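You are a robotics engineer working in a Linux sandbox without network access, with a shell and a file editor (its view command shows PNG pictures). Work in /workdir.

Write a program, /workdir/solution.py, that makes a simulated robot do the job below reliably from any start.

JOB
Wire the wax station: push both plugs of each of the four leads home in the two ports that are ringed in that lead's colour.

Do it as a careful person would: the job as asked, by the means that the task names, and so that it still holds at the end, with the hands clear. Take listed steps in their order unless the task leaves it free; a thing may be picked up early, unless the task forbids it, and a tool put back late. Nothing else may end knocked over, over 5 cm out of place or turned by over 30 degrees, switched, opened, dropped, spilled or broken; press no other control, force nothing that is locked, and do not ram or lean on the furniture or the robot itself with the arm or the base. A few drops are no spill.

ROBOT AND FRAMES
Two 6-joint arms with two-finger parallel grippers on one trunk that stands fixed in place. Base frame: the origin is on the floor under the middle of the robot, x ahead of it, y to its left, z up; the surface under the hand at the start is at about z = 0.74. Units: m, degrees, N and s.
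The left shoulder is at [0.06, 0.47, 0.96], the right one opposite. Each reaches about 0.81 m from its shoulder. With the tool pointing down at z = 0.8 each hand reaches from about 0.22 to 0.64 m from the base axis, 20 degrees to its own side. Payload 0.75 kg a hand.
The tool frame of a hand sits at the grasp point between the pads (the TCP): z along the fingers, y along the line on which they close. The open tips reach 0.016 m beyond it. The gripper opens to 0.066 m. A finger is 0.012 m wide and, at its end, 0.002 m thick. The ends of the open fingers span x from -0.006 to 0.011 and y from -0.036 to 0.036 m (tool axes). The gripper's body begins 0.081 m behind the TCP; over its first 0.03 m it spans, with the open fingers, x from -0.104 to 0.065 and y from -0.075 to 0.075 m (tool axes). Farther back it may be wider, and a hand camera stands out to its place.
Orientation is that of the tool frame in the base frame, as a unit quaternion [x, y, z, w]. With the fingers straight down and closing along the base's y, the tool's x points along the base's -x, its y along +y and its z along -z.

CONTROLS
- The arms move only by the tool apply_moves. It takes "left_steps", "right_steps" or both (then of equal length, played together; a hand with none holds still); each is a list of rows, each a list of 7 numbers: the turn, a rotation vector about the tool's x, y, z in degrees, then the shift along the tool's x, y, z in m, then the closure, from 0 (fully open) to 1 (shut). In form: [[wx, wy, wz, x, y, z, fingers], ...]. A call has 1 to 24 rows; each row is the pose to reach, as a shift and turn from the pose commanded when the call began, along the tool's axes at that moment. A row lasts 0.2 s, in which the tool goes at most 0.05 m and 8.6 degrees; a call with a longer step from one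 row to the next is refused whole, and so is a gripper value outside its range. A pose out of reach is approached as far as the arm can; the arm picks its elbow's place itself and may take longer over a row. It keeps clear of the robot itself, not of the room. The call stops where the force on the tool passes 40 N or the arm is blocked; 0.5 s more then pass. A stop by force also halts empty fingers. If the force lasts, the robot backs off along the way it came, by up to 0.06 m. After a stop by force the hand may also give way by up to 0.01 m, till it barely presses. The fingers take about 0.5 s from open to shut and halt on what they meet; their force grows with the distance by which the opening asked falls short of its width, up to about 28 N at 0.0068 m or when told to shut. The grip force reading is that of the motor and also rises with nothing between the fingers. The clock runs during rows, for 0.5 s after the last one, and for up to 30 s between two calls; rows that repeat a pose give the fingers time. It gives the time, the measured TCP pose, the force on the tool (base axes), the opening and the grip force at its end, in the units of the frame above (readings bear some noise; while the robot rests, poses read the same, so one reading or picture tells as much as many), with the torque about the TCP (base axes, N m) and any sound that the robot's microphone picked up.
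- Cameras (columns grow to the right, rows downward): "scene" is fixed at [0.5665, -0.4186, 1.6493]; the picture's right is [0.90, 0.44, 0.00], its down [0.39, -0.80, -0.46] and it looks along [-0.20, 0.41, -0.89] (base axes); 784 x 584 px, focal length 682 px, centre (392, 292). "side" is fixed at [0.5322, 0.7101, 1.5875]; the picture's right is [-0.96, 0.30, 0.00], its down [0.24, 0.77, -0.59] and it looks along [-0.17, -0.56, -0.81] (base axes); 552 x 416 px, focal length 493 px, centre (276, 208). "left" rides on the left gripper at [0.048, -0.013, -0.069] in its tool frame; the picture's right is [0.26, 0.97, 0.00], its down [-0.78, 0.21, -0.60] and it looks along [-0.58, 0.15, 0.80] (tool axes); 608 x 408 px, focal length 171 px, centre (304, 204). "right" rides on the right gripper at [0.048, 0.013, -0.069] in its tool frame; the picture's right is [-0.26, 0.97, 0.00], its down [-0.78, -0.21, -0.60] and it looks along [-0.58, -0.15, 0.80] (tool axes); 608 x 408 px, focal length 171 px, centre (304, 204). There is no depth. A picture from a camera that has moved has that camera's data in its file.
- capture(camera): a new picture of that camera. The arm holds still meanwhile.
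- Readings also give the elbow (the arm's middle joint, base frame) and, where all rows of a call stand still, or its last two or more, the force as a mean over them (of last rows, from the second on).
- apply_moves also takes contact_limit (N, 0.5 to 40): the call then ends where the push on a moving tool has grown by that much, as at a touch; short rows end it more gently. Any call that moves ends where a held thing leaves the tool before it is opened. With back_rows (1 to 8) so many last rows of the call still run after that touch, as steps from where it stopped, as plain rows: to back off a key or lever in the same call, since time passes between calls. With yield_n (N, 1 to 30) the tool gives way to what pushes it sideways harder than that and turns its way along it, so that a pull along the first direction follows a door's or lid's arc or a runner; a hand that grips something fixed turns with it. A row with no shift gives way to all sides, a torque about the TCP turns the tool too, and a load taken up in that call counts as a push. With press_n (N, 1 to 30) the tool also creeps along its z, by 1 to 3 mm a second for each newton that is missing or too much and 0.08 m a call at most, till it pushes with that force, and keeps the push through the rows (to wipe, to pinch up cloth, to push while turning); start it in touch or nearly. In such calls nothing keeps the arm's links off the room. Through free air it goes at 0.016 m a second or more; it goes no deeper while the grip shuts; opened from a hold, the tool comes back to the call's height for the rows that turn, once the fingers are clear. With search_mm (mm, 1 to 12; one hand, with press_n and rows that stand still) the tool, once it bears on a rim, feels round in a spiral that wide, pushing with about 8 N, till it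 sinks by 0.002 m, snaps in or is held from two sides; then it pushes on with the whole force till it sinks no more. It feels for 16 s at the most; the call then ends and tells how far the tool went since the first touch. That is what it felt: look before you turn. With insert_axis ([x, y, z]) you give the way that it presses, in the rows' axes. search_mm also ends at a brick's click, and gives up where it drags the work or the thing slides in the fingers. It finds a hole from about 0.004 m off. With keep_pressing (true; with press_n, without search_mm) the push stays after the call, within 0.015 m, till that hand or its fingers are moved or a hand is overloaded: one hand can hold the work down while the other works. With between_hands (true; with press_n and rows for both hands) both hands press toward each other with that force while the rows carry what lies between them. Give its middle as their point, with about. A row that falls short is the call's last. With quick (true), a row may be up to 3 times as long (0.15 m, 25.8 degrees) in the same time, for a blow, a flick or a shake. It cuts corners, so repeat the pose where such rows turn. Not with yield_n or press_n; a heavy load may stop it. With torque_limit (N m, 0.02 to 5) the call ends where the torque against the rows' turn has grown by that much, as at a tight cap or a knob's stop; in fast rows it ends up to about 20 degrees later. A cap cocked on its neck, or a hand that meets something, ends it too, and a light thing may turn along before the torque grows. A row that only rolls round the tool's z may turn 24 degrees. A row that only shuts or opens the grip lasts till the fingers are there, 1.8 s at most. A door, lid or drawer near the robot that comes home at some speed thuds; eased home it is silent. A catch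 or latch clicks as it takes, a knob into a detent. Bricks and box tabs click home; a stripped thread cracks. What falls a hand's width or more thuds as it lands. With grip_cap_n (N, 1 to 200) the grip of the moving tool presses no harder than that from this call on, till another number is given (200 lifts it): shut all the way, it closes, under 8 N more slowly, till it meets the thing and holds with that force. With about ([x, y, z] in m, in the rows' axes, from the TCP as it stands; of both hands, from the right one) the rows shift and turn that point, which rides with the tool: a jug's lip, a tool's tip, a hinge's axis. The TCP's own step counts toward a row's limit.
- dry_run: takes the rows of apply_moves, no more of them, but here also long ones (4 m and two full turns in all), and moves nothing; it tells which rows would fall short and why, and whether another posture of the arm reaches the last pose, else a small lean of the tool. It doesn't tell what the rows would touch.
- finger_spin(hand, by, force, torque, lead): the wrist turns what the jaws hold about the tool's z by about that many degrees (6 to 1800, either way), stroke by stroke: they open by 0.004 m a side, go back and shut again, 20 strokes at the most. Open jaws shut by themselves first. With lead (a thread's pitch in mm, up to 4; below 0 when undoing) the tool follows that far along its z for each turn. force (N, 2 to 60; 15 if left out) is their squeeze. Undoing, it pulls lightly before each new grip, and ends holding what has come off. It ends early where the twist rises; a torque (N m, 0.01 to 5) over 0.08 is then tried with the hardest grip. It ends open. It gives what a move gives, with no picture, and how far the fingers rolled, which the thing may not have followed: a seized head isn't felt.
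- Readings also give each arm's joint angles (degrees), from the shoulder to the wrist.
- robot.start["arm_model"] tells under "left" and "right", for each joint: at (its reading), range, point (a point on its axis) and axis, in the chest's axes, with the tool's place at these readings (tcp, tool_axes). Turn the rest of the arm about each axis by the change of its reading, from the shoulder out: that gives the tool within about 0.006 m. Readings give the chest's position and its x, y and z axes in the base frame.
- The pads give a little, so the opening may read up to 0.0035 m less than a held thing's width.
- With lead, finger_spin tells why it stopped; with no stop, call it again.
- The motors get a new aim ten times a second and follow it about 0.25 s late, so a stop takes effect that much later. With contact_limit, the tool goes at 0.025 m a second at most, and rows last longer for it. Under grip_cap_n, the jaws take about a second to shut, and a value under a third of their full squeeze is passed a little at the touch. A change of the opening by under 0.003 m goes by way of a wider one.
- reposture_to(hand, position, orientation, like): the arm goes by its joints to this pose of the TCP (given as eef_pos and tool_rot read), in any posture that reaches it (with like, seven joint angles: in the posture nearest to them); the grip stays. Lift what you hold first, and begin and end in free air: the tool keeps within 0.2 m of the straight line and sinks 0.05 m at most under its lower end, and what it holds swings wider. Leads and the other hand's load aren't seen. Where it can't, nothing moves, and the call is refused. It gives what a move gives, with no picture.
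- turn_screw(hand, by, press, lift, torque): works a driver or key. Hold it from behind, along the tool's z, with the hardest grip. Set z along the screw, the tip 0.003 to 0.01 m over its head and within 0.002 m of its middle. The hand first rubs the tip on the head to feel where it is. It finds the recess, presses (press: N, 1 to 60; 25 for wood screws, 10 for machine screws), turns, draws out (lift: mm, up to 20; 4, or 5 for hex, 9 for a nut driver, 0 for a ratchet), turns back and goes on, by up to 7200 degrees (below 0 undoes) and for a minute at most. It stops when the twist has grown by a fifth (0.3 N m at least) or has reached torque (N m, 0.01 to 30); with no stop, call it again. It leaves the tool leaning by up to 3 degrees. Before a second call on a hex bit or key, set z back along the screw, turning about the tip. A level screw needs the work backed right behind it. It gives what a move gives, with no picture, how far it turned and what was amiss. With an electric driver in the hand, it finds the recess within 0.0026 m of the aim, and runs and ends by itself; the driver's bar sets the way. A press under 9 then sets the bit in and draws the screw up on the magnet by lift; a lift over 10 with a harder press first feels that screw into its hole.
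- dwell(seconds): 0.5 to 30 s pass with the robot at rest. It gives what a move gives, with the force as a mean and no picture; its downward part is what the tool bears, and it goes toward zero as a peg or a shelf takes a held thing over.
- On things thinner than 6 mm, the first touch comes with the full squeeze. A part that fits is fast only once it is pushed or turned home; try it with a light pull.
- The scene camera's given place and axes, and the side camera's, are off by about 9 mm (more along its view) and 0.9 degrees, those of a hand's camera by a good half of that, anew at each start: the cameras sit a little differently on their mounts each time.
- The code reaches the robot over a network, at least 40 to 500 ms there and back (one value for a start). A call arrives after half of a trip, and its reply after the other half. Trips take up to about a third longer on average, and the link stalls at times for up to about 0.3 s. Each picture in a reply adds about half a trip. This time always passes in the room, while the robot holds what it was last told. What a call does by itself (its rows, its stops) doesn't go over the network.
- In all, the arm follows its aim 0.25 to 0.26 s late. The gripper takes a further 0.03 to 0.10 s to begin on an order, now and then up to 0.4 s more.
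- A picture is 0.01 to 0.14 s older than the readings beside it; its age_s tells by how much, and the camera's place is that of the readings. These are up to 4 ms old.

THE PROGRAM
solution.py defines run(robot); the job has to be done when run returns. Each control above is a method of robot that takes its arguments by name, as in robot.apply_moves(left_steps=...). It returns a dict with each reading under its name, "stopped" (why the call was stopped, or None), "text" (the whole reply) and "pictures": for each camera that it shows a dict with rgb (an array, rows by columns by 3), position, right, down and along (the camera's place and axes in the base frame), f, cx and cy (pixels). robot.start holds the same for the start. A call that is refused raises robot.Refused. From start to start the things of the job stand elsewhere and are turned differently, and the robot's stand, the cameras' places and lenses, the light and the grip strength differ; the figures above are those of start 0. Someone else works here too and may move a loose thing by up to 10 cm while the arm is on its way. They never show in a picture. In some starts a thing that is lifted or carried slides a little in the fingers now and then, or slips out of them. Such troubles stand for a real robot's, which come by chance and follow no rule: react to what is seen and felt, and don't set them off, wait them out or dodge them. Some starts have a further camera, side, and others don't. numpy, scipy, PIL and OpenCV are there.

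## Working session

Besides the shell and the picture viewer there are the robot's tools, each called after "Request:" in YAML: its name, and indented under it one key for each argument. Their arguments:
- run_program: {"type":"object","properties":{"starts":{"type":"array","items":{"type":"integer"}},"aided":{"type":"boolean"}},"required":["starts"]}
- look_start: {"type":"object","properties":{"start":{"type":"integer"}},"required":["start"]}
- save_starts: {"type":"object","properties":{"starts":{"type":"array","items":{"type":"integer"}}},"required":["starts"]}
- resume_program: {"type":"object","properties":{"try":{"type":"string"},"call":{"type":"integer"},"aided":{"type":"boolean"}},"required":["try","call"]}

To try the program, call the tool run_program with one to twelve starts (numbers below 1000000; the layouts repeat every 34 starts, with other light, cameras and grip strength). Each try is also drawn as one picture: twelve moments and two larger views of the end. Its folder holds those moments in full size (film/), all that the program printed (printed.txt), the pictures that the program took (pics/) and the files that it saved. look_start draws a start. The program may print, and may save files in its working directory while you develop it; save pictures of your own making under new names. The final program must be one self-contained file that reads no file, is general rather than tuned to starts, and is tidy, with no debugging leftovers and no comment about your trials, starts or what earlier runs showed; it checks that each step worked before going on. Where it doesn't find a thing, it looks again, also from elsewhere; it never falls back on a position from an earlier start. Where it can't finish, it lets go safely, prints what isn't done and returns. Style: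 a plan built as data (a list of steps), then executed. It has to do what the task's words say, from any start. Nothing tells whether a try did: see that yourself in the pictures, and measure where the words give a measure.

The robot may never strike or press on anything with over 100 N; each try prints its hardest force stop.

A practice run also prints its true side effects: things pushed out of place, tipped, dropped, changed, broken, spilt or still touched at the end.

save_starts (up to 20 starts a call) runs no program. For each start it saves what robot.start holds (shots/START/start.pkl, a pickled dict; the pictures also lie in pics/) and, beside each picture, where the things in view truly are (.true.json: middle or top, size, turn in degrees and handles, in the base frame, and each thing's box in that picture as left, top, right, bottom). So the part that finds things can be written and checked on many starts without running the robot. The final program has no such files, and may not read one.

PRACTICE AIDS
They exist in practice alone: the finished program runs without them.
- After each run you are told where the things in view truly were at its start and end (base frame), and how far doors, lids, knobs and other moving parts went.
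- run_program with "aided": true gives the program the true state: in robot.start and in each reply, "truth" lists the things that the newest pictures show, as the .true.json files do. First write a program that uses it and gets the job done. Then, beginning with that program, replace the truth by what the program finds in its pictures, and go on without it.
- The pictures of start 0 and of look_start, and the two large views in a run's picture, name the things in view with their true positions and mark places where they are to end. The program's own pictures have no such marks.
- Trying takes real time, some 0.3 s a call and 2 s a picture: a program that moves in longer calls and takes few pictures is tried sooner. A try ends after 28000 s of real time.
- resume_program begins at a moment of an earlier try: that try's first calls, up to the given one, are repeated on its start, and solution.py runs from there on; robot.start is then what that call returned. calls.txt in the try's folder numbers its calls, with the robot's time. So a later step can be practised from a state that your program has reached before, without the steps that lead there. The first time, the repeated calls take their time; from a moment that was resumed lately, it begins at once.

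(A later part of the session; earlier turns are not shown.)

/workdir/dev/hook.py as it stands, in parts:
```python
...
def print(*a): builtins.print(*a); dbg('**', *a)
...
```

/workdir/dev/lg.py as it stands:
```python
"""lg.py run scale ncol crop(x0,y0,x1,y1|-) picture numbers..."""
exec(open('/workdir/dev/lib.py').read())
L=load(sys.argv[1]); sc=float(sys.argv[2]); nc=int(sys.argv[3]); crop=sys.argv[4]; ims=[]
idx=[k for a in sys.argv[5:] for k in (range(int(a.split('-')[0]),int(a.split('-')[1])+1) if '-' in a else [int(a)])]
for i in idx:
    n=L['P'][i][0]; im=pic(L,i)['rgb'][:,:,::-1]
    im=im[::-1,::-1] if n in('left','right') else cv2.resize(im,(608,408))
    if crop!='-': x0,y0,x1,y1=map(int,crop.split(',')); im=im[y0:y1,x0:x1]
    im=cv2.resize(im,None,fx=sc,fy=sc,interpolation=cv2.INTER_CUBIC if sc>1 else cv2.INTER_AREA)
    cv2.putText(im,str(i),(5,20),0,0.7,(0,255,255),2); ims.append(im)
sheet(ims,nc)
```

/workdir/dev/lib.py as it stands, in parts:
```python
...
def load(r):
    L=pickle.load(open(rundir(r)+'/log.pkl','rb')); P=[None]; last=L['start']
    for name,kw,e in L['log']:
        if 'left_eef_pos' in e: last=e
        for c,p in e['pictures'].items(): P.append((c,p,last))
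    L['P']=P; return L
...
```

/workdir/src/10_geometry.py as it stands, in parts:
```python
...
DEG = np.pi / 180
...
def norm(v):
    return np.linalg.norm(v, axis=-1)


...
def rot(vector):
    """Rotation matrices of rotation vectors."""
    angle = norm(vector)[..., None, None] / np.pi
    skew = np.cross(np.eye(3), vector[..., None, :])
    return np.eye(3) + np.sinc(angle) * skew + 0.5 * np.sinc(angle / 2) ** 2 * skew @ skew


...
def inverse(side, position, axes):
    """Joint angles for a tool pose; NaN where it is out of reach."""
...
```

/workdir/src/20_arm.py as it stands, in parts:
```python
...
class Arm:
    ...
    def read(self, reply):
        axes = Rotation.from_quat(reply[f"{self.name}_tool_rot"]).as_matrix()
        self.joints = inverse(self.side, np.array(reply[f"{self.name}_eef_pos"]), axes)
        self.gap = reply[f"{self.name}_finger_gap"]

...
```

```bash
cd /workdir; grep -v TEXT runs/011_start0/dbg.txt | cut -c1-150 | sed -n '421,499p'; grep "feed 0.0" runs/011_start0/dbg.txt | tail -16 | cut -c1-120; python3 dev/lg.py 011 3 4 245,145,365,275 18 22 27 33 40 41 42 43 52 68 71 73 >/dev/null
```

```text
[411 t=626 p=53]   ring [ 0.  -0.2  0. ]
[412 t=628 p=53]   settled [-0.  -0.7 -0.1] sag [ 0.1 -0.2 -0.  -0.1  0.1  0.4] q [ 54.  46.  77. -41.  36.  88.]
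[413 t=629 p=53]   feed 0.0 [-14.1   1.2  -0.2] F [-5.6, -6.7, 1.8]
[414 t=630 p=53]   feed 0.0 [-11.8   1.3   0.2] F [-5.7, -6.9, 1.8]
[415 t=632 p=53]   feed 0.0 [-8.9  1.8 -0.6] F [-5.9, -6.2, 1.6]
[416 t=633 p=53]   feed 0.0 [-7.9  2.1 -0.5] F [-9.0, -8.6, 2.5]
[417 t=634 p=53]   feed 4.0 [-7.8  2.1 -0.5] F [-6.5, -3.1, 1.5]
[418 t=635 p=53]   feed 8.0 [-5.3  0.9 -0. ] F [-5.1, 1.7, 0.8]
[419 t=636 p=53]   feed 12.0 [-4.5  0.8 -0.2] F [-9.9, 0.3, -2.5]
[420 t=638 p=53]   feed 16.0 [-3.3  1.1 -0.2] F [-18.4, -5.5, 0.0]
[421 t=639 p=53] HEARD snap
[421 t=639 p=53]   feed 20.0 [ 0.6  0.8 -0. ] F [-16.6, -3.1, -3.8]
[422 t=640 p=53]   feed 23.0 [ 0.8  1.  -0.2] F [-25.1, -6.5, 0.7]
[426 t=644 p=54]   ring [ 0.  -0.2  0.2]
[426 t=644 p=54]   fit [ 1.1 -0.   0.1] pitch -0.3 yaw -0.0 share 0.80
[426 t=644 p=54] PLAN review | r[380, -1, 749]-61? y[305, -196, 750]-74? y[356, 282, 748]95?
[428 t=651 p=54]   went left [388. 295. 865.] off [-0.1 -7.4 -1.5]
[429 t=651 p=55] PLAN begin hover grasp lift seat let_go inspect | y[357, 276, 749]87 r[380, -1, 749]-61? y[305, -196, 750]-74?
[429 t=651 p=55] MOVE cost 2.46 y[357, 276, 749]87 port y 0.295 hold [-1.4  0.  14.3] tilt 30 roll 0 gap 0.024 seat 10 tail None crowd 0.01
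[429 t=651 p=55] ** Yellow plug, left hand: seat it.
[430 t=658 p=55]   went left [357. 268. 793.] off [ 2.9 -3.1  1.3]
[431 t=658 p=56]   fit [-0.3  0.4 -0.3] pitch -0.7 yaw 0.4 share 0.97
[434 t=664 p=56]   settled [ 0.5 -0.3 -0.1] sag [ 0.1 -0.2  0.4  0.2  0.8 -0.1] q [ -46.   35.  103.   23.   64. -145.]
[435 t=666 p=56]   down [ 0.7 -0.2  2.9] F [-4.3, 3.2, 6.9]
[436 t=667 p=56]   gap 11.3
[438 t=673 p=56]   went left [456. 293. 800.] off [-3.4  2.5 -3.9]
[439 t=673 p=57]   fit [-0.1 -0.1 -0.1] pitch 0.5 yaw 0.2 share 0.64
[439 t=673 p=57]   ring [0. 0. 0.]
[442 t=680 p=57]   settled [ 0.7 -0.4 -0.8] sag [-0.1 -0.4  0.1  0.8  0.4 -0.4] q [-34.  26. 115.  53.  29. -75.]
[443 t=681 p=57]   feed 0.0 [-14.1   0.3   0.4] F [-5.3, 2.7, 2.0]
[444 t=682 p=57]   feed 0.0 [-12.1  -0.7  -0.1] F [-6.5, 1.7, 1.7]
[445 t=683 p=57]   feed 0.0 [-11.7  -1.1  -0.2] F [-10.5, 3.8, 7.1]
[446 t=684 p=57]   feed 4.0 [-11.6  -1.2  -0.1] F [-7.1, -0.5, 3.1]
[447 t=685 p=57]   feed 8.0 [-9.4 -0.9  0.4] F [-6.3, 0.2, -1.0]
[448 t=686 p=57]   feed 12.0 [-8.7 -0.8  0.9] F [-10.7, 0.4, -2.1]
[449 t=688 p=57]   feed 16.0 [-6.1 -1.3  2.5] F [-13.9, 1.0, -2.0]
[450 t=689 p=57]   feed 20.0 [-4.7 -1.2  2.4] F [-18.8, 1.7, -1.3]
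[451 t=690 p=57]   feed 24.0 [-3.8 -1.   2.4] F [-25.3, 2.2, 0.0]
[452 t=691 p=57]   feed 28.0 [-1.5 -1.   2.4] F [-22.5, 0.6, -2.9]
[453 t=691 p=58]   fit [ 0.1 -0.  -0. ] pitch -0.4 yaw 0.1 share 0.50
[453 t=691 p=58]   ring [ 0. -0. -0.]
[457 t=695 p=59]   ring [ 0.  -0.2 -0.2]
[457 t=695 p=59]   fit [-0.7 -0.2  0. ] pitch 0.4 yaw 0.4 share 0.79
[457 t=695 p=59] PLAN review | r[380, -1, 749]-61? y[305, -196, 750]-74?
[459 t=702 p=59]   went right [ 337. -209.  866.] off [ 0.7  3.6 -0. ]
[460 t=702 p=60] PLAN begin hover grasp lift seat let_go inspect | r[378, 1, 749]-60 y[293, -121, 748]-106
[460 t=702 p=60] MOVE cost 1.60 r[378, 1, 749]-60 port y 0.083 hold [ 0.9  0.  12.2] tilt 22 roll 0 gap 0.024 seat 0 tail None crowd 0.01
[460 t=702 p=60] ** Red plug, left hand: seat it.
[462 t=710 p=60]   went left [376.   4. 793.] off [-4.5 -4.6 -1.5]
[463 t=710 p=61]   fit [ 3.8  0.7 -0.1] pitch -1.7 yaw -7.6 share 0.98
[466 t=717 p=61]   settled [ 1.  -0.6 -0.3] sag [ 0.1 -0.3  0.3  0.3  0.3 -0.4] q [-54.  44.  82. -10.  32.  22.]
[467 t=718 p=61]   down [ 0.6 -2.1  3.1] F [-1.4, 1.6, 2.6]
[468 t=720 p=61]   gap 11.4
[470 t=725 p=61]   went left [463.  82. 800.] off [ 2.4  2.1 -0.7]
[471 t=725 p=62]   fit [-1.5 -0.1 -0.1] pitch -0.2 yaw 0.3 share 0.84
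[471 t=725 p=62]   ring [0. 0. 0.]
[474 t=732 p=62]   settled [-0.3 -0.  -0.3] sag [-0.1 -0.3  0.   0.7 -0.1 -0.4] q [-49.  45.  74.  21.  48. -60.]
[475 t=733 p=62]   feed 0.0 [-14.5  -0.6  -0.4] F [-4.9, 5.7, 1.5]
[476 t=734 p=62]   feed 0.0 [-11.1   0.1   0.2] F [-6.7, 5.8, 1.7]
[477 t=735 p=62]   feed 0.0 [-8.7 -0.7  0.1] F [-6.4, 7.0, 3.4]
[478 t=736 p=62]   feed 0.0 [-7.4 -0.9  0.2] F [-9.2, 9.1, 3.7]
[479 t=737 p=62]   feed 4.0 [-5.5 -0.7  0.4] F [-1.9, -2.9, 3.3]
[480 t=739 p=62]   feed 8.0 [-5.3 -0.5  0.4] F [-11.3, 3.9, -0.5]
[481 t=740 p=62]   feed 12.0 [-4.7 -0.6  0.5] F [-15.0, 4.6, -0.9]
[482 t=741 p=62]   feed 16.0 [-3.7 -0.3  0.3] F [-16.9, 3.1, -1.8]
[483 t=742 p=62] HEARD snap
[483 t=742 p=62]   feed 20.0 [0.4 0.  1.1] F [-18.9, 2.3, -2.5]
[484 t=743 p=62]   feed 23.0 [ 0.8 -0.2  1.1] F [-27.2, 7.5, -0.2]
[488 t=748 p=63]   ring [-0.   0.  -0.3]
[488 t=748 p=63]   fit [0.7 0.1 0.1] pitch -0.0 yaw -0.2 share 0.66
[488 t=748 p=63] PLAN review | y[293, -121, 748]-106?
[489 t=750 p=63]   went left [325. -70. 853.] off [0.1 0.8 1.4]
[490 t=750 p=64] PLAN begin hover grasp lift lay_down let_go | y[293, -121, 749]-106
[490 t=750 p=64] MOVE cost 1.90 y[293, -121, 749]-106 port y 0.139 hold [ 1.2  0.  14.7] tilt -5 roll 0 gap 0.019 seat None tail None crowd 0.00
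[490 t=750 p=64] ** Yellow plug, right hand: lay it.
[492 t=759 p=64]   went right [ 293. -121.  796.] off [-3.   1.   1.4]
[493 t=759 p=65]   fit [ 0.2 -0.3  0.2] pitch 0.6 yaw 0.1 share 0.95
[495 t=764 p=65]   settled [-1.1  0.   0.3] sag [-0.1  0.1 -0.3  0.5  0.3  0. ] q [ 56.  29. 108.   1.  40. -17.]
[496 t=765 p=65]   down [0.6 2.2 0.2] F [-4.7, -4.4, 2.3]
[445 t=683 p=57]   feed 0.0 [-11.7  -1.1  -0.2] F [-10.5, 3.8, 7.1]
[475 t=733 p=62]   feed 0.0 [-14.5  -0.6  -0.4] F [-4.9, 5.7, 1.5]
[476 t=734 p=62]   feed 0.0 [-11.1   0.1   0.2] F [-6.7, 5.8, 1.7]
[477 t=735 p=62]   feed 0.0 [-8.7 -0.7  0.1] F [-6.4, 7.0, 3.4]
[478 t=736 p=62]   feed 0.0 [-7.4 -0.9  0.2] F [-9.2, 9.1, 3.7]
[518 t=809 p=68]   feed 0.0 [-14.1   0.6  -2.2] F [-6.1, 4.8, 2.7]
[519 t=810 p=68]   feed 0.0 [-13.3  -0.2  -3.1] F [-8.1, 4.4, 1.3]
[533 t=828 p=70]   feed 0.0 [-14.7   0.5   1.8] F [-6.4, 4.9, 0.5]
[534 t=829 p=70]   feed 0.0 [-12.1  -0.4   1.5] F [-6.9, 5.1, 2.0]
[535 t=830 p=70]   feed 0.0 [-10.6  -0.8   0.7] F [-6.3, 5.2, 1.8]
[551 t=850 p=72]   feed 0.0 [-13.7  -0.5  -1.5] F [-3.0, 2.0, 0.6]
[552 t=851 p=72]   feed 0.0 [-12.8  -0.8  -2.3] F [-7.5, 5.6, 0.8]
[553 t=852 p=72]   feed 0.0 [-12.9  -1.3  -2.7] F [-9.8, 7.3, 3.5]
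[568 t=872 p=74]   feed 0.0 [-14.2   1.6  -0.2] F [-5.7, 4.7, 1.7]
[569 t=873 p=74]   feed 0.0 [-11.8  -0.4   0.4] F [-6.7, 4.3, 1.8]
[570 t=874 p=74]   feed 0.0 [-11.5  -0.8   0.4] F [-9.3, 5.3, 3.1]
```

View /workdir/dev/a.png

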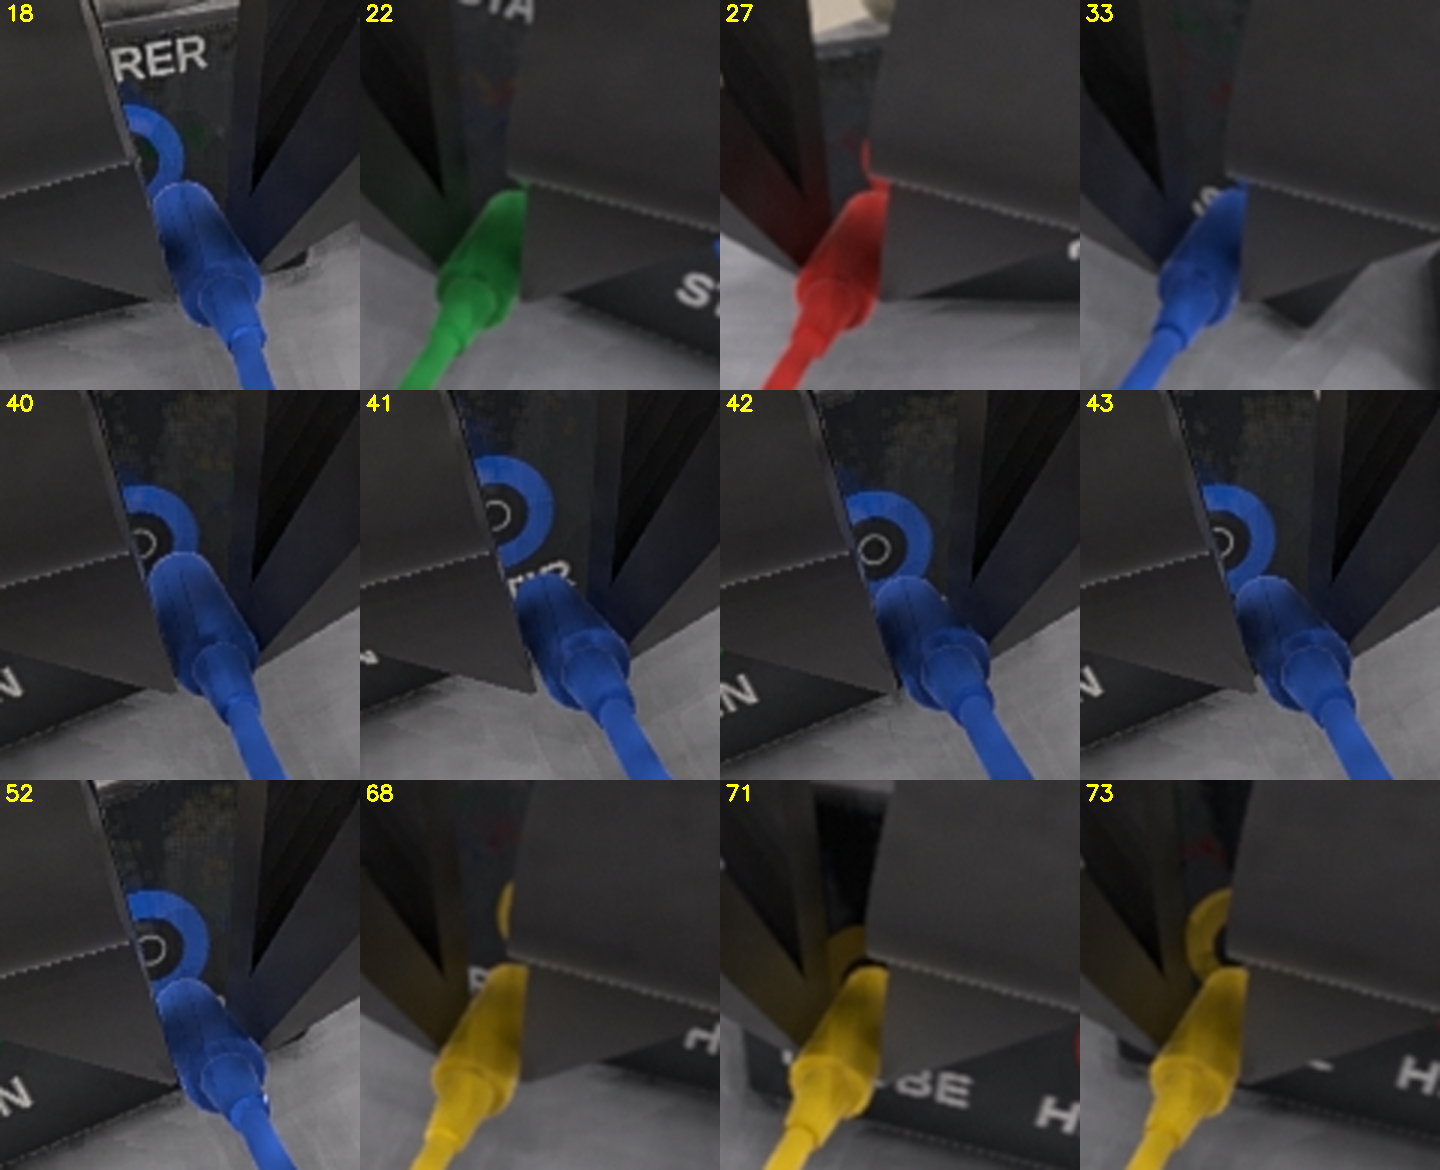

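```bash
cd /workdir; cat > dev/blk.py <<'EOF'
exec(open('/workdir/dev/lib.py').read())
L=load(sys.argv[1]); st=L['start']; cmd={}; prev={}
def meas(e,h): return np.array(e[h+'_eef_pos']),Rotation.from_quat(e[h+'_tool_rot']).as_matrix()
for h in ('left','right'): cmd[h]=prev[h]=meas(st,h)
out=[]
for i,(name,kw,e) in enumerate(L['log'],1):
    for h,s in (('left',1),('right',-1)):
        if name=='apply_moves' and h+'_steps' in kw:
            r=np.array(kw[h+'_steps'][-1]); p,R=cmd[h]; c=(p+R@r[3:6],R@rot(r[:3]*DEG)); m=meas(e,h); cmd[h]=m if e['stopped'] else c
            d=norm(c[0]-m[0]); 
            if d>0.045: out.append((d,f"{i} {h[0]} {'STOP' if e['stopped'] else '    '} d {d*1000:.0f} dprev {norm(c[0]-prev[h][0])*1000:.0f} step {norm(c[0]-p)*1000:.0f} moved {norm(m[0]-prev[h][0])*1000:.1f} rot {Rotation.from_matrix(c[1]@m[1].T).magnitude()/DEG:.1f} dq {np.round((inverse(s,*c)-inverse(s,*m))/DEG,1)} F {e[h+'_force']}"))
            prev[h]=m
for d,l in sorted(out): print(l)
EOF
python3 dev/blk.py 011 | tail -62
```

```text
420 r      d 54 dprev 54 step 14 moved 1.2 rot 4.7 dq [-4.7 -0.3 -0.6 -1.8 -0.3  0.8] F [-18.4, -5.5, 0.0]
56 r      d 54 dprev 56 step 11 moved 2.3 rot 5.0 dq [-5.  -0.7 -1.8 -2.7  0.   0.7] F [-22.1, -0.6, -3.9]
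367 r      d 55 dprev 55 step 15 moved 0.7 rot 4.8 dq [-4.7 -0.1 -1.1 -2.   0.2  0.7] F [-16.4, -4.0, -2.8]
304 r      d 55 dprev 55 step 15 moved 0.7 rot 4.5 dq [-4.8 -0.1 -1.1 -1.4 -0.1  0.1] F [-17.1, -4.2, -1.7]
83 l      d 55 dprev 56 step 15 moved 0.8 rot 4.7 dq [ 4.8 -0.5 -0.6  1.7 -0.9 -0.4] F [-17.5, 4.7, -1.3]
101 l      d 55 dprev 56 step 15 moved 0.4 rot 4.7 dq [ 4.7  0.3 -1.9  1.5  0.5 -0.2] F [-15.9, 4.2, -3.2]
385 r      d 56 dprev 56 step 14 moved 0.6 rot 4.9 dq [-4.9 -0.1 -1.1 -1.5  0.3  0.4] F [-13.4, 0.8, -3.1]
405 r      d 56 dprev 56 step 13 moved 0.2 rot 4.5 dq [-5.  -0.4 -0.6 -1.7 -0.   0.1] F [-17.6, -3.6, 0.3]
287 r      d 57 dprev 57 step 13 moved 0.2 rot 4.1 dq [-5.   0.1 -1.3 -1.6 -0.1 -0.8] F [-16.4, 0.0, 1.2]
269 r      d 57 dprev 58 step 15 moved 1.1 rot 4.9 dq [-4.9 -0.4 -0.8 -2.2 -1.2  0.5] F [-19.7, -7.2, 0.1]
483 l      d 60 dprev 64 step 13 moved 4.1 rot 5.2 dq [ 5.1 -0.2 -1.4  2.5  0.2 -0.4] F [-18.9, 2.3, -2.5]
541 l      d 61 dprev 62 step 11 moved 1.2 rot 5.7 dq [ 5.4 -0.5 -1.6  3.3 -0.7 -0.8] F [-23.8, 2.5, -2.9]
576 l      d 61 dprev 62 step 11 moved 1.1 rot 5.6 dq [ 5.6 -0.4 -1.7  2.9 -0.3 -0.7] F [-23.4, 1.8, -2.5]
525 l      d 62 dprev 62 step 10 moved 0.2 rot 5.6 dq [ 5.6 -0.7 -1.4  3.1 -1.  -0.5] F [-22.6, 0.2, 0.0]
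559 l      d 62 dprev 63 step 10 moved 0.3 rot 5.7 dq [ 5.6 -0.8 -1.4  3.3 -0.8 -0.8] F [-23.3, -0.7, 1.9]
57 r      d 62 dprev 62 step 8 moved 0.3 rot 5.9 dq [-5.7 -0.6 -2.3 -3.2 -0.2  1. ] F [-27.5, -3.0, -1.8]
188 l      d 63 dprev 64 step 17 moved 1.3 rot 5.2 dq [ 5.2  0.2 -1.3  1.8  0.1 -0.7] F [-14.6, 2.3, 0.4]
221 l      d 63 dprev 64 step 17 moved 1.1 rot 5.3 dq [ 5.3  0.1 -1.1  1.5  0.4 -0.5] F [-12.6, -0.7, -1.1]
171 l      d 64 dprev 65 step 17 moved 0.8 rot 5.5 dq [ 5.2  0.3 -1.5  2.4  0.  -1.4] F [-11.7, -1.6, -1.6]
421 r      d 65 dprev 68 step 14 moved 3.8 rot 5.8 dq [-5.7 -0.5 -0.7 -1.9  0.1  0.9] F [-16.6, -3.1, -3.8]
205 l      d 66 dprev 66 step 16 moved 0.5 rot 5.4 dq [ 5.5 -0.3 -0.8  1.2  0.5 -0.2] F [-13.3, -2.7, 1.1]
238 l      d 66 dprev 67 step 16 moved 0.2 rot 5.6 dq [ 5.5 -0.3 -0.8  2.2 -0.  -1.3] F [-11.4, -4.5, -2.0]
102 l      d 67 dprev 70 step 14 moved 3.7 rot 5.8 dq [ 5.6  0.1 -1.8  2.   0.8 -0.5] F [-16.1, 1.6, -3.2]
368 r      d 68 dprev 68 step 14 moved 0.9 rot 5.9 dq [-5.8 -0.1 -1.3 -2.3  0.4  0.7] F [-18.6, -3.0, -2.9]
84 l      d 68 dprev 70 step 15 moved 2.8 rot 5.5 dq [ 5.8 -0.7 -0.7  1.9 -0.7 -0.3] F [-16.7, 1.6, -3.5]
305 r      d 68 dprev 69 step 14 moved 0.7 rot 5.7 dq [-6.  -0.3 -1.1 -2.  -0.4  0.5] F [-21.2, -6.0, -1.1]
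386 r      d 69 dprev 70 step 14 moved 0.8 rot 5.9 dq [-6.1 -0.2 -1.4 -1.5  0.5 -0. ] F [-18.7, -1.8, -3.2]
406 r      d 69 dprev 69 step 13 moved 0.1 rot 5.8 dq [-6.2 -0.6 -0.6 -2.2 -0.2  0.7] F [-21.5, -2.3, 0.6]
288 r      d 70 dprev 70 step 13 moved 0.3 rot 5.3 dq [-6.2 -0.1 -1.4 -2.  -0.3 -0.5] F [-20.0, -3.1, -0.4]
577 l      d 71 dprev 72 step 11 moved 2.7 rot 6.2 dq [ 6.3 -0.7 -1.8  3.3 -0.3 -0.6] F [-21.2, -0.4, -5.8]
270 r      d 71 dprev 72 step 15 moved 0.8 rot 5.9 dq [-6.1 -0.4 -1.1 -2.5 -1.2  0.3] F [-24.7, -8.3, 0.8]
526 l      d 72 dprev 72 step 10 moved 0.2 rot 6.3 dq [ 6.5 -0.8 -1.7  3.6 -1.  -0.4] F [-27.7, 1.6, 0.0]
542 l      d 72 dprev 72 step 11 moved 0.5 rot 6.5 dq [ 6.4 -0.6 -2.   3.7 -0.9 -0.7] F [-26.0, 2.0, -4.1]
560 l      d 72 dprev 72 step 10 moved 0.2 rot 6.6 dq [ 6.5 -0.9 -1.7  3.7 -0.9 -0.9] F [-28.4, 1.4, 0.2]
484 l      d 73 dprev 73 step 13 moved 0.5 rot 6.0 dq [ 6.3 -0.1 -2.   2.8 -0.2 -0. ] F [-27.2, 7.5, -0.2]
189 l      d 77 dprev 80 step 17 moved 3.1 rot 6.4 dq [ 6.4 -0.  -1.3  2.2  0.1 -0.9] F [-13.9, -1.2, -4.4]
172 l      d 78 dprev 80 step 17 moved 2.9 rot 6.4 dq [ 6.4  0.3 -1.9  2.   0.6 -0.5] F [-14.3, -2.1, -3.3]
422 r      d 78 dprev 78 step 13 moved 0.4 rot 6.7 dq [-6.8 -0.3 -1.4 -2.5  0.   0.8] F [-25.1, -6.5, 0.7]
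369 r      d 79 dprev 82 step 14 moved 3.7 rot 6.8 dq [-6.8 -0.4 -1.4 -2.2  0.8  0.3] F [-19.0, 0.0, -5.5]
578 l      d 79 dprev 80 step 10 moved 1.5 rot 7.0 dq [ 7.1 -0.6 -2.3  3.6 -0.3 -0.5] F [-30.0, 2.1, -3.5]
222 l      d 79 dprev 80 step 17 moved 0.7 rot 6.7 dq [ 6.6  0.1 -1.5  1.8  0.5 -0.8] F [-16.3, 0.6, -2.2]
103 l      d 79 dprev 80 step 14 moved 1.5 rot 6.6 dq [ 6.7 -0.  -1.8  2.5 -0.1 -0.5] F [-24.8, 6.7, -0.5]
239 l      d 81 dprev 82 step 16 moved 2.1 rot 6.3 dq [ 6.7 -0.4 -1.   2.1 -0.2 -0.4] F [-15.4, -3.6, 0.7]
387 r      d 81 dprev 83 step 14 moved 3.2 rot 6.9 dq [-7.  -0.4 -1.4 -2.   0.6  0.2] F [-18.4, -0.2, -4.6]
206 l      d 81 dprev 82 step 16 moved 0.6 rot 6.6 dq [ 6.8 -0.4 -0.9  1.8  0.2 -0.4] F [-17.4, -1.6, -1.1]
306 r      d 82 dprev 82 step 14 moved 0.9 rot 6.9 dq [-7.1 -0.4 -1.3 -2.7 -0.3  0.7] F [-25.5, -6.1, -0.9]
85 l      d 82 dprev 84 step 16 moved 2.2 rot 6.7 dq [ 7.1 -0.6 -1.3  2.1 -0.4 -0.2] F [-24.6, 3.3, -2.5]
407 r      d 83 dprev 83 step 13 moved 0.2 rot 6.8 dq [-7.3 -0.6 -1.  -2.4  0.1  0.2] F [-21.2, 1.4, 1.3]
271 r      d 83 dprev 86 step 14 moved 2.8 rot 6.9 dq [-7.1 -0.7 -0.7 -3.1 -1.6  0.5] F [-26.8, -7.7, 1.5]
289 r      d 83 dprev 84 step 13 moved 0.2 rot 6.5 dq [-7.4 -0.2 -1.5 -2.4 -0.4 -0.2] F [-27.0, -6.8, 1.4]
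370 r STOP d 92 dprev 92 step 13 moved 0.4 rot 7.6 dq [-8.  -0.2 -1.9 -2.5  0.1  0.2] F [-0.9, -3.1, -1.4]
190 l STOP d 92 dprev 92 step 15 moved 0.9 rot 7.5 dq [ 7.6 -0.  -1.4  2.6 -0.4 -1. ] F [0.3, 0.4, 0.8]
388 r STOP d 92 dprev 93 step 13 moved 0.9 rot 7.9 dq [-8.1 -0.3 -1.9 -2.2  0.3  0.3] F [-1.5, -2.3, -0.1]
223 l STOP d 93 dprev 96 step 16 moved 3.5 rot 7.7 dq [ 7.8 -0.3 -1.   1.6  0.1 -0.4] F [2.6, -3.6, 2.2]
307 r STOP d 93 dprev 96 step 14 moved 2.9 rot 7.7 dq [-8.1 -0.5 -1.6 -2.7  0.1  0.3] F [-0.2, -2.6, -1.3]
173 l STOP d 95 dprev 96 step 19 moved 2.0 rot 7.7 dq [ 7.9  0.2 -2.1  1.5  0.4 -0. ] F [0.6, 0.4, 1.7]
86 l STOP d 95 dprev 95 step 12 moved 1.0 rot 7.6 dq [ 8.3 -0.6 -1.5  2.3 -0.8  0.2] F [2.6, -4.0, 3.5]
408 r STOP d 96 dprev 96 step 13 moved 0.8 rot 7.6 dq [-8.6 -0.7 -1.3 -2.6 -0.1 -0.2] F [-2.9, -2.8, 0.7]
290 r STOP d 97 dprev 97 step 14 moved 0.6 rot 7.6 dq [-8.6 -0.2 -1.8 -2.7 -0.6 -0.1] F [-2.4, -2.7, 0.1]
272 r STOP d 98 dprev 99 step 16 moved 1.8 rot 8.2 dq [-8.3 -0.6 -1.4 -3.3 -1.6  0.6] F [0.2, -1.7, -0.8]
207 l STOP d 99 dprev 97 step 16 moved 1.3 rot 7.7 dq [ 8.3 -0.5 -1.1  1.4  0.1  0.4] F [1.1, -3.0, -0.1]
240 l STOP d 99 dprev 98 step 17 moved 1.3 rot 7.9 dq [ 8.3 -0.5 -1.1  2.  -0.5 -0.4] F [1.5, -3.4, 0.1]
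```

```bash
cd /workdir; wc -l src/*.py dev/*.py; cat src/10_geometry.py src/20_arm.py
```

```text
   153 src/10_geometry.py
   124 src/20_arm.py
   335 src/30_vision.py
   106 src/40_table.py
   197 src/50_planning.py
   356 src/60_job.py
    24 dev/ba.py
    66 dev/ba2.py
    61 dev/base.py
    13 dev/blk.py
    16 dev/c1.py
    60 dev/design.py
    53 dev/exp1.py
    54 dev/exp2.py
    21 dev/exp3.py
    15 dev/g1.py
    18 dev/g2.py
    17 dev/g3.py
    17 dev/g4.py
    12 dev/grid.py
    76 dev/hook.py
    30 dev/k1.py
    23 dev/k2.py
    10 dev/k3.py
    20 dev/k4.py
    25 dev/k5.py
    11 dev/lg.py
    41 dev/lib.py
    64 dev/mock.py
    11 dev/mont.py
     9 dev/nw.py
    22 dev/resume.py
    13 dev/t1.py
    10 dev/t2.py
     8 dev/t3.py
    15 dev/t4.py
    10 dev/t5.py
     6 dev/t6.py
    18 dev/u1.py
    36 dev/vis.py
  2176 total
"""Wires the wax station: puts both plugs of each lead into the two ports ringed in its colour.

The hand cameras first survey the ports; the rings serve as the target on which both arms and both
cameras are calibrated.  Then, plug by plug, the table is scanned, a list of steps is planned, and
the steps are carried out and checked.  Lengths are in metres, angles in radians.
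"""
import itertools
from collections import Counter
from dataclasses import dataclass, field, replace

import cv2
import numpy as np
from scipy import ndimage
from scipy.optimize import least_squares
from scipy.spatial.transform import Rotation

X, Y, Z = np.eye(3)
DEG = np.pi / 180

# The arms: +1 stands for the left one, -1 for the right one.
NAMES = {1: "left", -1: "right"}
UPPER_ARM, FOREARM, HAND = np.array([0.05955, 0.0, 0.3]), 0.3, 0.1997
JOINT_MIN = np.array([-170, -98, 20, -120, 10, -171]) * DEG
JOINT_MAX = np.array([170, 66, 170, 120, 120, 171]) * DEG
JOINT_PLAY = np.array([0.37, 0.76, 0.6, 0.35, 0.3, 0.45]) * DEG
JOINT_STIFFNESS = np.array([85, 220, 240, 60, 130, 30.0])
FULL_GAP, OPEN_GAP = 0.066, 0.024

# The things of the job.
HUES = {"red": (-14, 16), "yellow": (38, 64), "green": (112, 155), "blue": (210, 232)}
TINTS = {"red": (1, -0.5, -0.5), "yellow": (0.5, 0.5, -1), "green": (-0.5, 1, -0.5), "blue": (-1, 0, 1)}
RING_RADII = np.array([0.0089, 0.0147])
PORT_HEIGHT = 0.0455
PLUG_RADIUS, PLUG_HALF, BOOT_LENGTH, PIN_LENGTH = 0.0064, 0.01375, 0.010, 0.014


class Setback(Exception):
    """A step did not turn out as planned."""


# ---------------------------------------------------------------- geometry

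def norm(v):
    return np.linalg.norm(v, axis=-1)


def unit(v):
    return v / np.maximum(norm(v), 1e-12)[..., None]


def rot(vector):
    """Rotation matrices of rotation vectors."""
    angle = norm(vector)[..., None, None] / np.pi
    skew = np.cross(np.eye(3), vector[..., None, :])
    return np.eye(3) + np.sinc(angle) * skew + 0.5 * np.sinc(angle / 2) ** 2 * skew @ skew


def about(axis, angle):
    return rot(np.asarray(angle, float)[..., None] * axis)


def apply(matrix, vector):
    return np.einsum("...ij,...j->...i", matrix, vector)


def transposed(matrix):
    return np.swapaxes(matrix, -1, -2)


def heading(axis):
    return np.arctan2(axis[..., 1], axis[..., 0])


def frame_along(axis):
    """Level axes with x heading like the given one."""
    return about(Z, heading(axis))


def attitude(yaw, tilt, roll=0.0):
    """Tool axes with the fingers down, tilted forward along the heading and rolled about it."""
    return about(Z, yaw) @ about(X, roll) @ about(Y, np.pi - np.asarray(tilt))


def shoulder(side):
    return np.array([0.06, 0.47 * side, 0.96])


def forward(side, joints):
    """Position and axes of the tool at these joint angles."""
    q = np.moveaxis(joints, -1, 0)
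    upper = about(Z, q[0]) @ about(Y, q[1])
    fore = upper @ about(Y, q[2])
    tool = fore @ about(Z, q[3]) @ about(Y, q[4]) @ about(Z, q[5])
    return shoulder(side) + upper @ UPPER_ARM + FOREARM * fore[..., 2] + HAND * tool[..., 2], tool


def inverse(side, position, axes):
    """Joint angles for a tool pose; NaN where it is out of reach."""
    wrist = position - HAND * axes[..., 2] - shoulder(side)
    upper, crank = norm(UPPER_ARM), np.arctan2(UPPER_ARM[0], UPPER_ARM[2])
    cosine = (norm(wrist) ** 2 - upper ** 2 - FOREARM ** 2) / (2 * upper * FOREARM)
    bend = np.arccos(np.where(abs(cosine) <= 1, cosine, np.nan))
    waist = np.arctan2(wrist[..., 1], wrist[..., 0])
    lean = (np.arctan2(norm(wrist[..., :2]), wrist[..., 2])
            - np.arctan2(FOREARM * np.sin(bend), upper + FOREARM * np.cos(bend)))
    m = transposed(about(Z, waist) @ about(Y, lean + bend)) @ axes
    return np.stack([waist, lean - crank, bend + crank, np.arctan2(m[..., 1, 2], m[..., 0, 2]),
                     np.arccos(np.clip(m[..., 2, 2], -1, 1)), np.arctan2(m[..., 2, 1], -m[..., 2, 0])], axis=-1)


def joint_margin(joints):
    """Least distance of any joint from the ends of its working range; negative if out of reach."""
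    return np.nan_to_num(np.minimum(joints - JOINT_MIN, JOINT_MAX - joints).min(axis=-1), nan=-1.0)


def camera_mount(side):
    """Position and axes (right, down, along) of a hand's camera in the tool frame."""
    along = unit(np.array([-0.577, 0.1528 * side, 0.8023]))
    right = unit(np.cross(along, Z))
    return np.array([0.0478, -0.0127 * side, -0.0695]), np.c_[right, np.cross(along, right), along]


def camera_pose(side, joints, errors):
    """True camera pose, given six joint offsets and six errors of the mount."""
    position, axes = forward(side, joints + errors[:6])
    place, turn = camera_mount(side)
    return position + axes @ (place + errors[6:9]), axes @ rot(errors[9:]) @ turn


def finger_points(gap, side):
    """Points along the edges of one finger, in the tool frame."""
    sections = np.array([[0.016, -0.003, 0.0085, 0.0, 0.002], [0.0, -0.009, 0.0136, 0.0017, 0.009],
                         [-0.02, -0.0166, 0.02, 0.0038, 0.02], [-0.045, -0.026, 0.028, 0.0064, 0.027],
                         [-0.08, -0.02, 0.02, 0.01, 0.027]])
    levels = np.array([16, 8, 0, -10, -20, -32, -45, -57, -68, -80]) / 1000
    z, front, back, inner, outer = (np.interp(-levels, -sections[:, 0], column) for column in sections.T)
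    return np.vstack([np.c_[x, side * (gap / 2 + y), z] for x in (front, back) for y in (inner, outer)])


def block_points(*spans):
    """Points along the edges of a block."""
    grid = np.array(list(itertools.product(*(np.linspace(a, b, int((b - a) / 0.025) + 2) for a, b in spans))))
    return grid[np.isclose(grid[..., None], spans).any(axis=-1).sum(axis=-1) >= 2]


PALM = np.vstack([block_points((-0.035, 0.025), (-0.076, 0.076), (-0.098, -0.078)),
                  block_points((0.04, 0.065), (-0.026, 0.026), (-0.092, -0.068)),
                  block_points((-0.105, -0.055), (-0.032, 0.032), (-0.135, -0.095)),
                  block_points((-0.035, 0.02), (-0.03, 0.03), (-0.2, -0.13))])


def hand_points(gap):
    return np.vstack([finger_points(gap, 1), finger_points(gap, -1), PALM])


# ---------------------------------------------------------------- the arms

def strides(side, joints):
    """Size of each step of a joint path, as a share of what one row may cover."""
    positions, axes = forward(side, joints)
    turns = Rotation.from_matrix(transposed(axes[:-1]) @ axes[1:]).magnitude()
    return np.maximum(norm(np.diff(positions, axis=0)) / 0.05, turns / (8.6 * DEG)) + 1e-9


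def resample(path, way, marks):
    return np.array([np.interp(marks, way, column) for column in path.T]).T


class Arm:
    """One arm, with its calibration and a model of its soft joints.

    Friction makes each joint trail its command by its play, against the sense of its last motion.
    What is left over is learned as the sag.
    """

    def __init__(self, robot, side):
        self.robot, self.side, self.name = robot, side, NAMES[side]
        self.errors = np.zeros(12)
        self.sense, self.sag = np.zeros(6), np.zeros(6)
        self.closure, self.hold = 0.0, None
        self.read(robot.start)
        self.aim = self.joints

    def read(self, reply):
        axes = Rotation.from_quat(reply[f"{self.name}_tool_rot"]).as_matrix()
        self.joints = inverse(self.side, np.array(reply[f"{self.name}_eef_pos"]), axes)
        self.gap = reply[f"{self.name}_finger_gap"]

    def pose(self, joints=None):
        """True tool pose at these joint readings, or at the present ones."""
        return forward(self.side, (self.joints if joints is None else joints) + self.errors[:6])

    def solve(self, position, axes):
        """Joint readings at which the tool truly has this pose."""
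        return inverse(self.side, position, axes) - self.errors[:6]

    def look(self):
        view = View(self, self.robot.capture(camera=self.name)["pictures"][self.name])
        self.joints = view.joints
        return view

    def send(self, aims, gap=None):
        """Commands these joint angles in turn, while the fingers go to the gap. Gives what was heard."""
        if not np.isfinite(aims).all():
            raise Setback(f"out of the {self.name} arm's reach")
        closure = self.closure if gap is None else 1 - gap / FULL_GAP
        path = np.vstack([self.aim, aims])
        way = np.r_[0, np.cumsum(np.ceil(strides(self.side, path) / 0.95))]
        path = resample(path, way, np.arange(1, way[-1] + 1))
        closures = np.interp(np.arange(1, len(path) + 1), [0, max(len(path) - 2, 1)], [self.closure, closure])
        heard = ""
        for first in range(0, len(path), 24):
            part = slice(first, first + 24)
            origin, start = forward(self.side, self.aim)
            positions, axes = forward(self.side, path[part])
            turns = Rotation.from_matrix(start.T @ axes).as_rotvec(degrees=True)
            rows = np.c_[turns, (positions - origin) @ start, closures[part]]
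            reply = self.robot.apply_moves(**{f"{self.name}_steps": rows.tolist()})
            self.read(reply)
            self.aim, self.closure = path[part][-1], closures[part][-1]
            heard += str(reply.get("heard") or "")
            if reply["stopped"]:
                self.aim, self.sag = self.joints, np.zeros(6)
                raise Setback(f"the {self.name} arm {reply['stopped']}")
        return heard

    def follow(self, path, gap=None, pace=0.85, free=True):
        """Moves along a joint path, leading each joint by its play. In free air it learns the sag."""
        path = np.vstack([self.joints, path])
        if not np.isfinite(path).all():
            raise Setback(f"out of the {self.name} arm's reach")
        way = np.r_[0, np.cumsum(strides(self.side, path))]
        speeds = np.r_[0.5, np.ones(max(int(way[-1] / pace - 0.7), 0)), 0.7, 0.35, 0.15, 0]
        aims, anchor = [], self.joints
        for joints in resample(path, way, way[-1] * np.cumsum(speeds) / speeds.sum()):
            moved = abs(joints - anchor) > 0.1 * DEG
            self.sense = np.where(moved, np.sign(joints - anchor), self.sense)
            anchor = np.where(moved, joints, anchor)
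            aims.append(joints + self.sense * JOINT_PLAY + self.sag)
        self.send(aims, gap)
        if free:
            self.sag = self.sag + 0.6 * (path[-1] - self.joints)

    def rise(self, height, drift=0.0):
        """Moves up in the plane between the fingers, so that they pass what lies between them."""
        position, axes = self.pose()
        offset = height * unit(Z - axes[2, 1] * axes[:, 1]) + drift
        self.follow(self.solve(position + np.linspace(0, 1, 6)[1:, None] * offset, axes), pace=0.3, free=False)

    def senses(self, position, axes, onward):
        return np.sign(self.solve(position + 0.01 * onward, axes) - self.solve(position, axes))

    def settle(self, position, axes, onward, within):
        """Comes to rest at a nearby pose, every joint already leaning the way the tool goes next."""
        goal, sense = self.solve(position, axes), self.senses(position, axes, onward)
        run_up = np.array([-0.5, -0.5, -0.3, -0.12, 0, 0, 0])[:, None] * DEG
        lean = np.array([-1, -1, 1, 1, 1, 1, 1])[:, None] * JOINT_PLAY
        for _ in range(3):
            aims = goal + sense * (run_up + lean) + self.sag
            self.send(np.vstack([(self.aim + aims[0]) / 2, aims]))
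            self.sense, self.sag = sense, self.sag + 0.8 * (goal - self.joints)
            if norm(np.cross(position - self.pose()[0], onward)) < within:
                return

    def advance(self, position, axes, onward, force=0.0, rows=2):
        """Goes on to a pose and pushes there along onward, without drifting sideways."""
        goal = self.solve(position, axes)
        lever = (self.pose(goal + 1e-6 * np.eye(6))[0] - position) / 1e-6
        self.sense = self.senses(position, axes, onward)
        aim = goal + self.sag + self.sense * JOINT_PLAY * (0.7 if force else 1) + force * lever @ onward / JOINT_STIFFNESS
        return self.send(self.aim + np.r_[np.linspace(0, 1, rows + 1)[1:], 1][:, None] * (aim - self.aim))

    def relax(self):
        self.send(np.tile(self.joints + self.sag, (2, 1)))

    def grip(self, gap):
        self.send(np.tile(self.aim, (3, 1)), gap)
```

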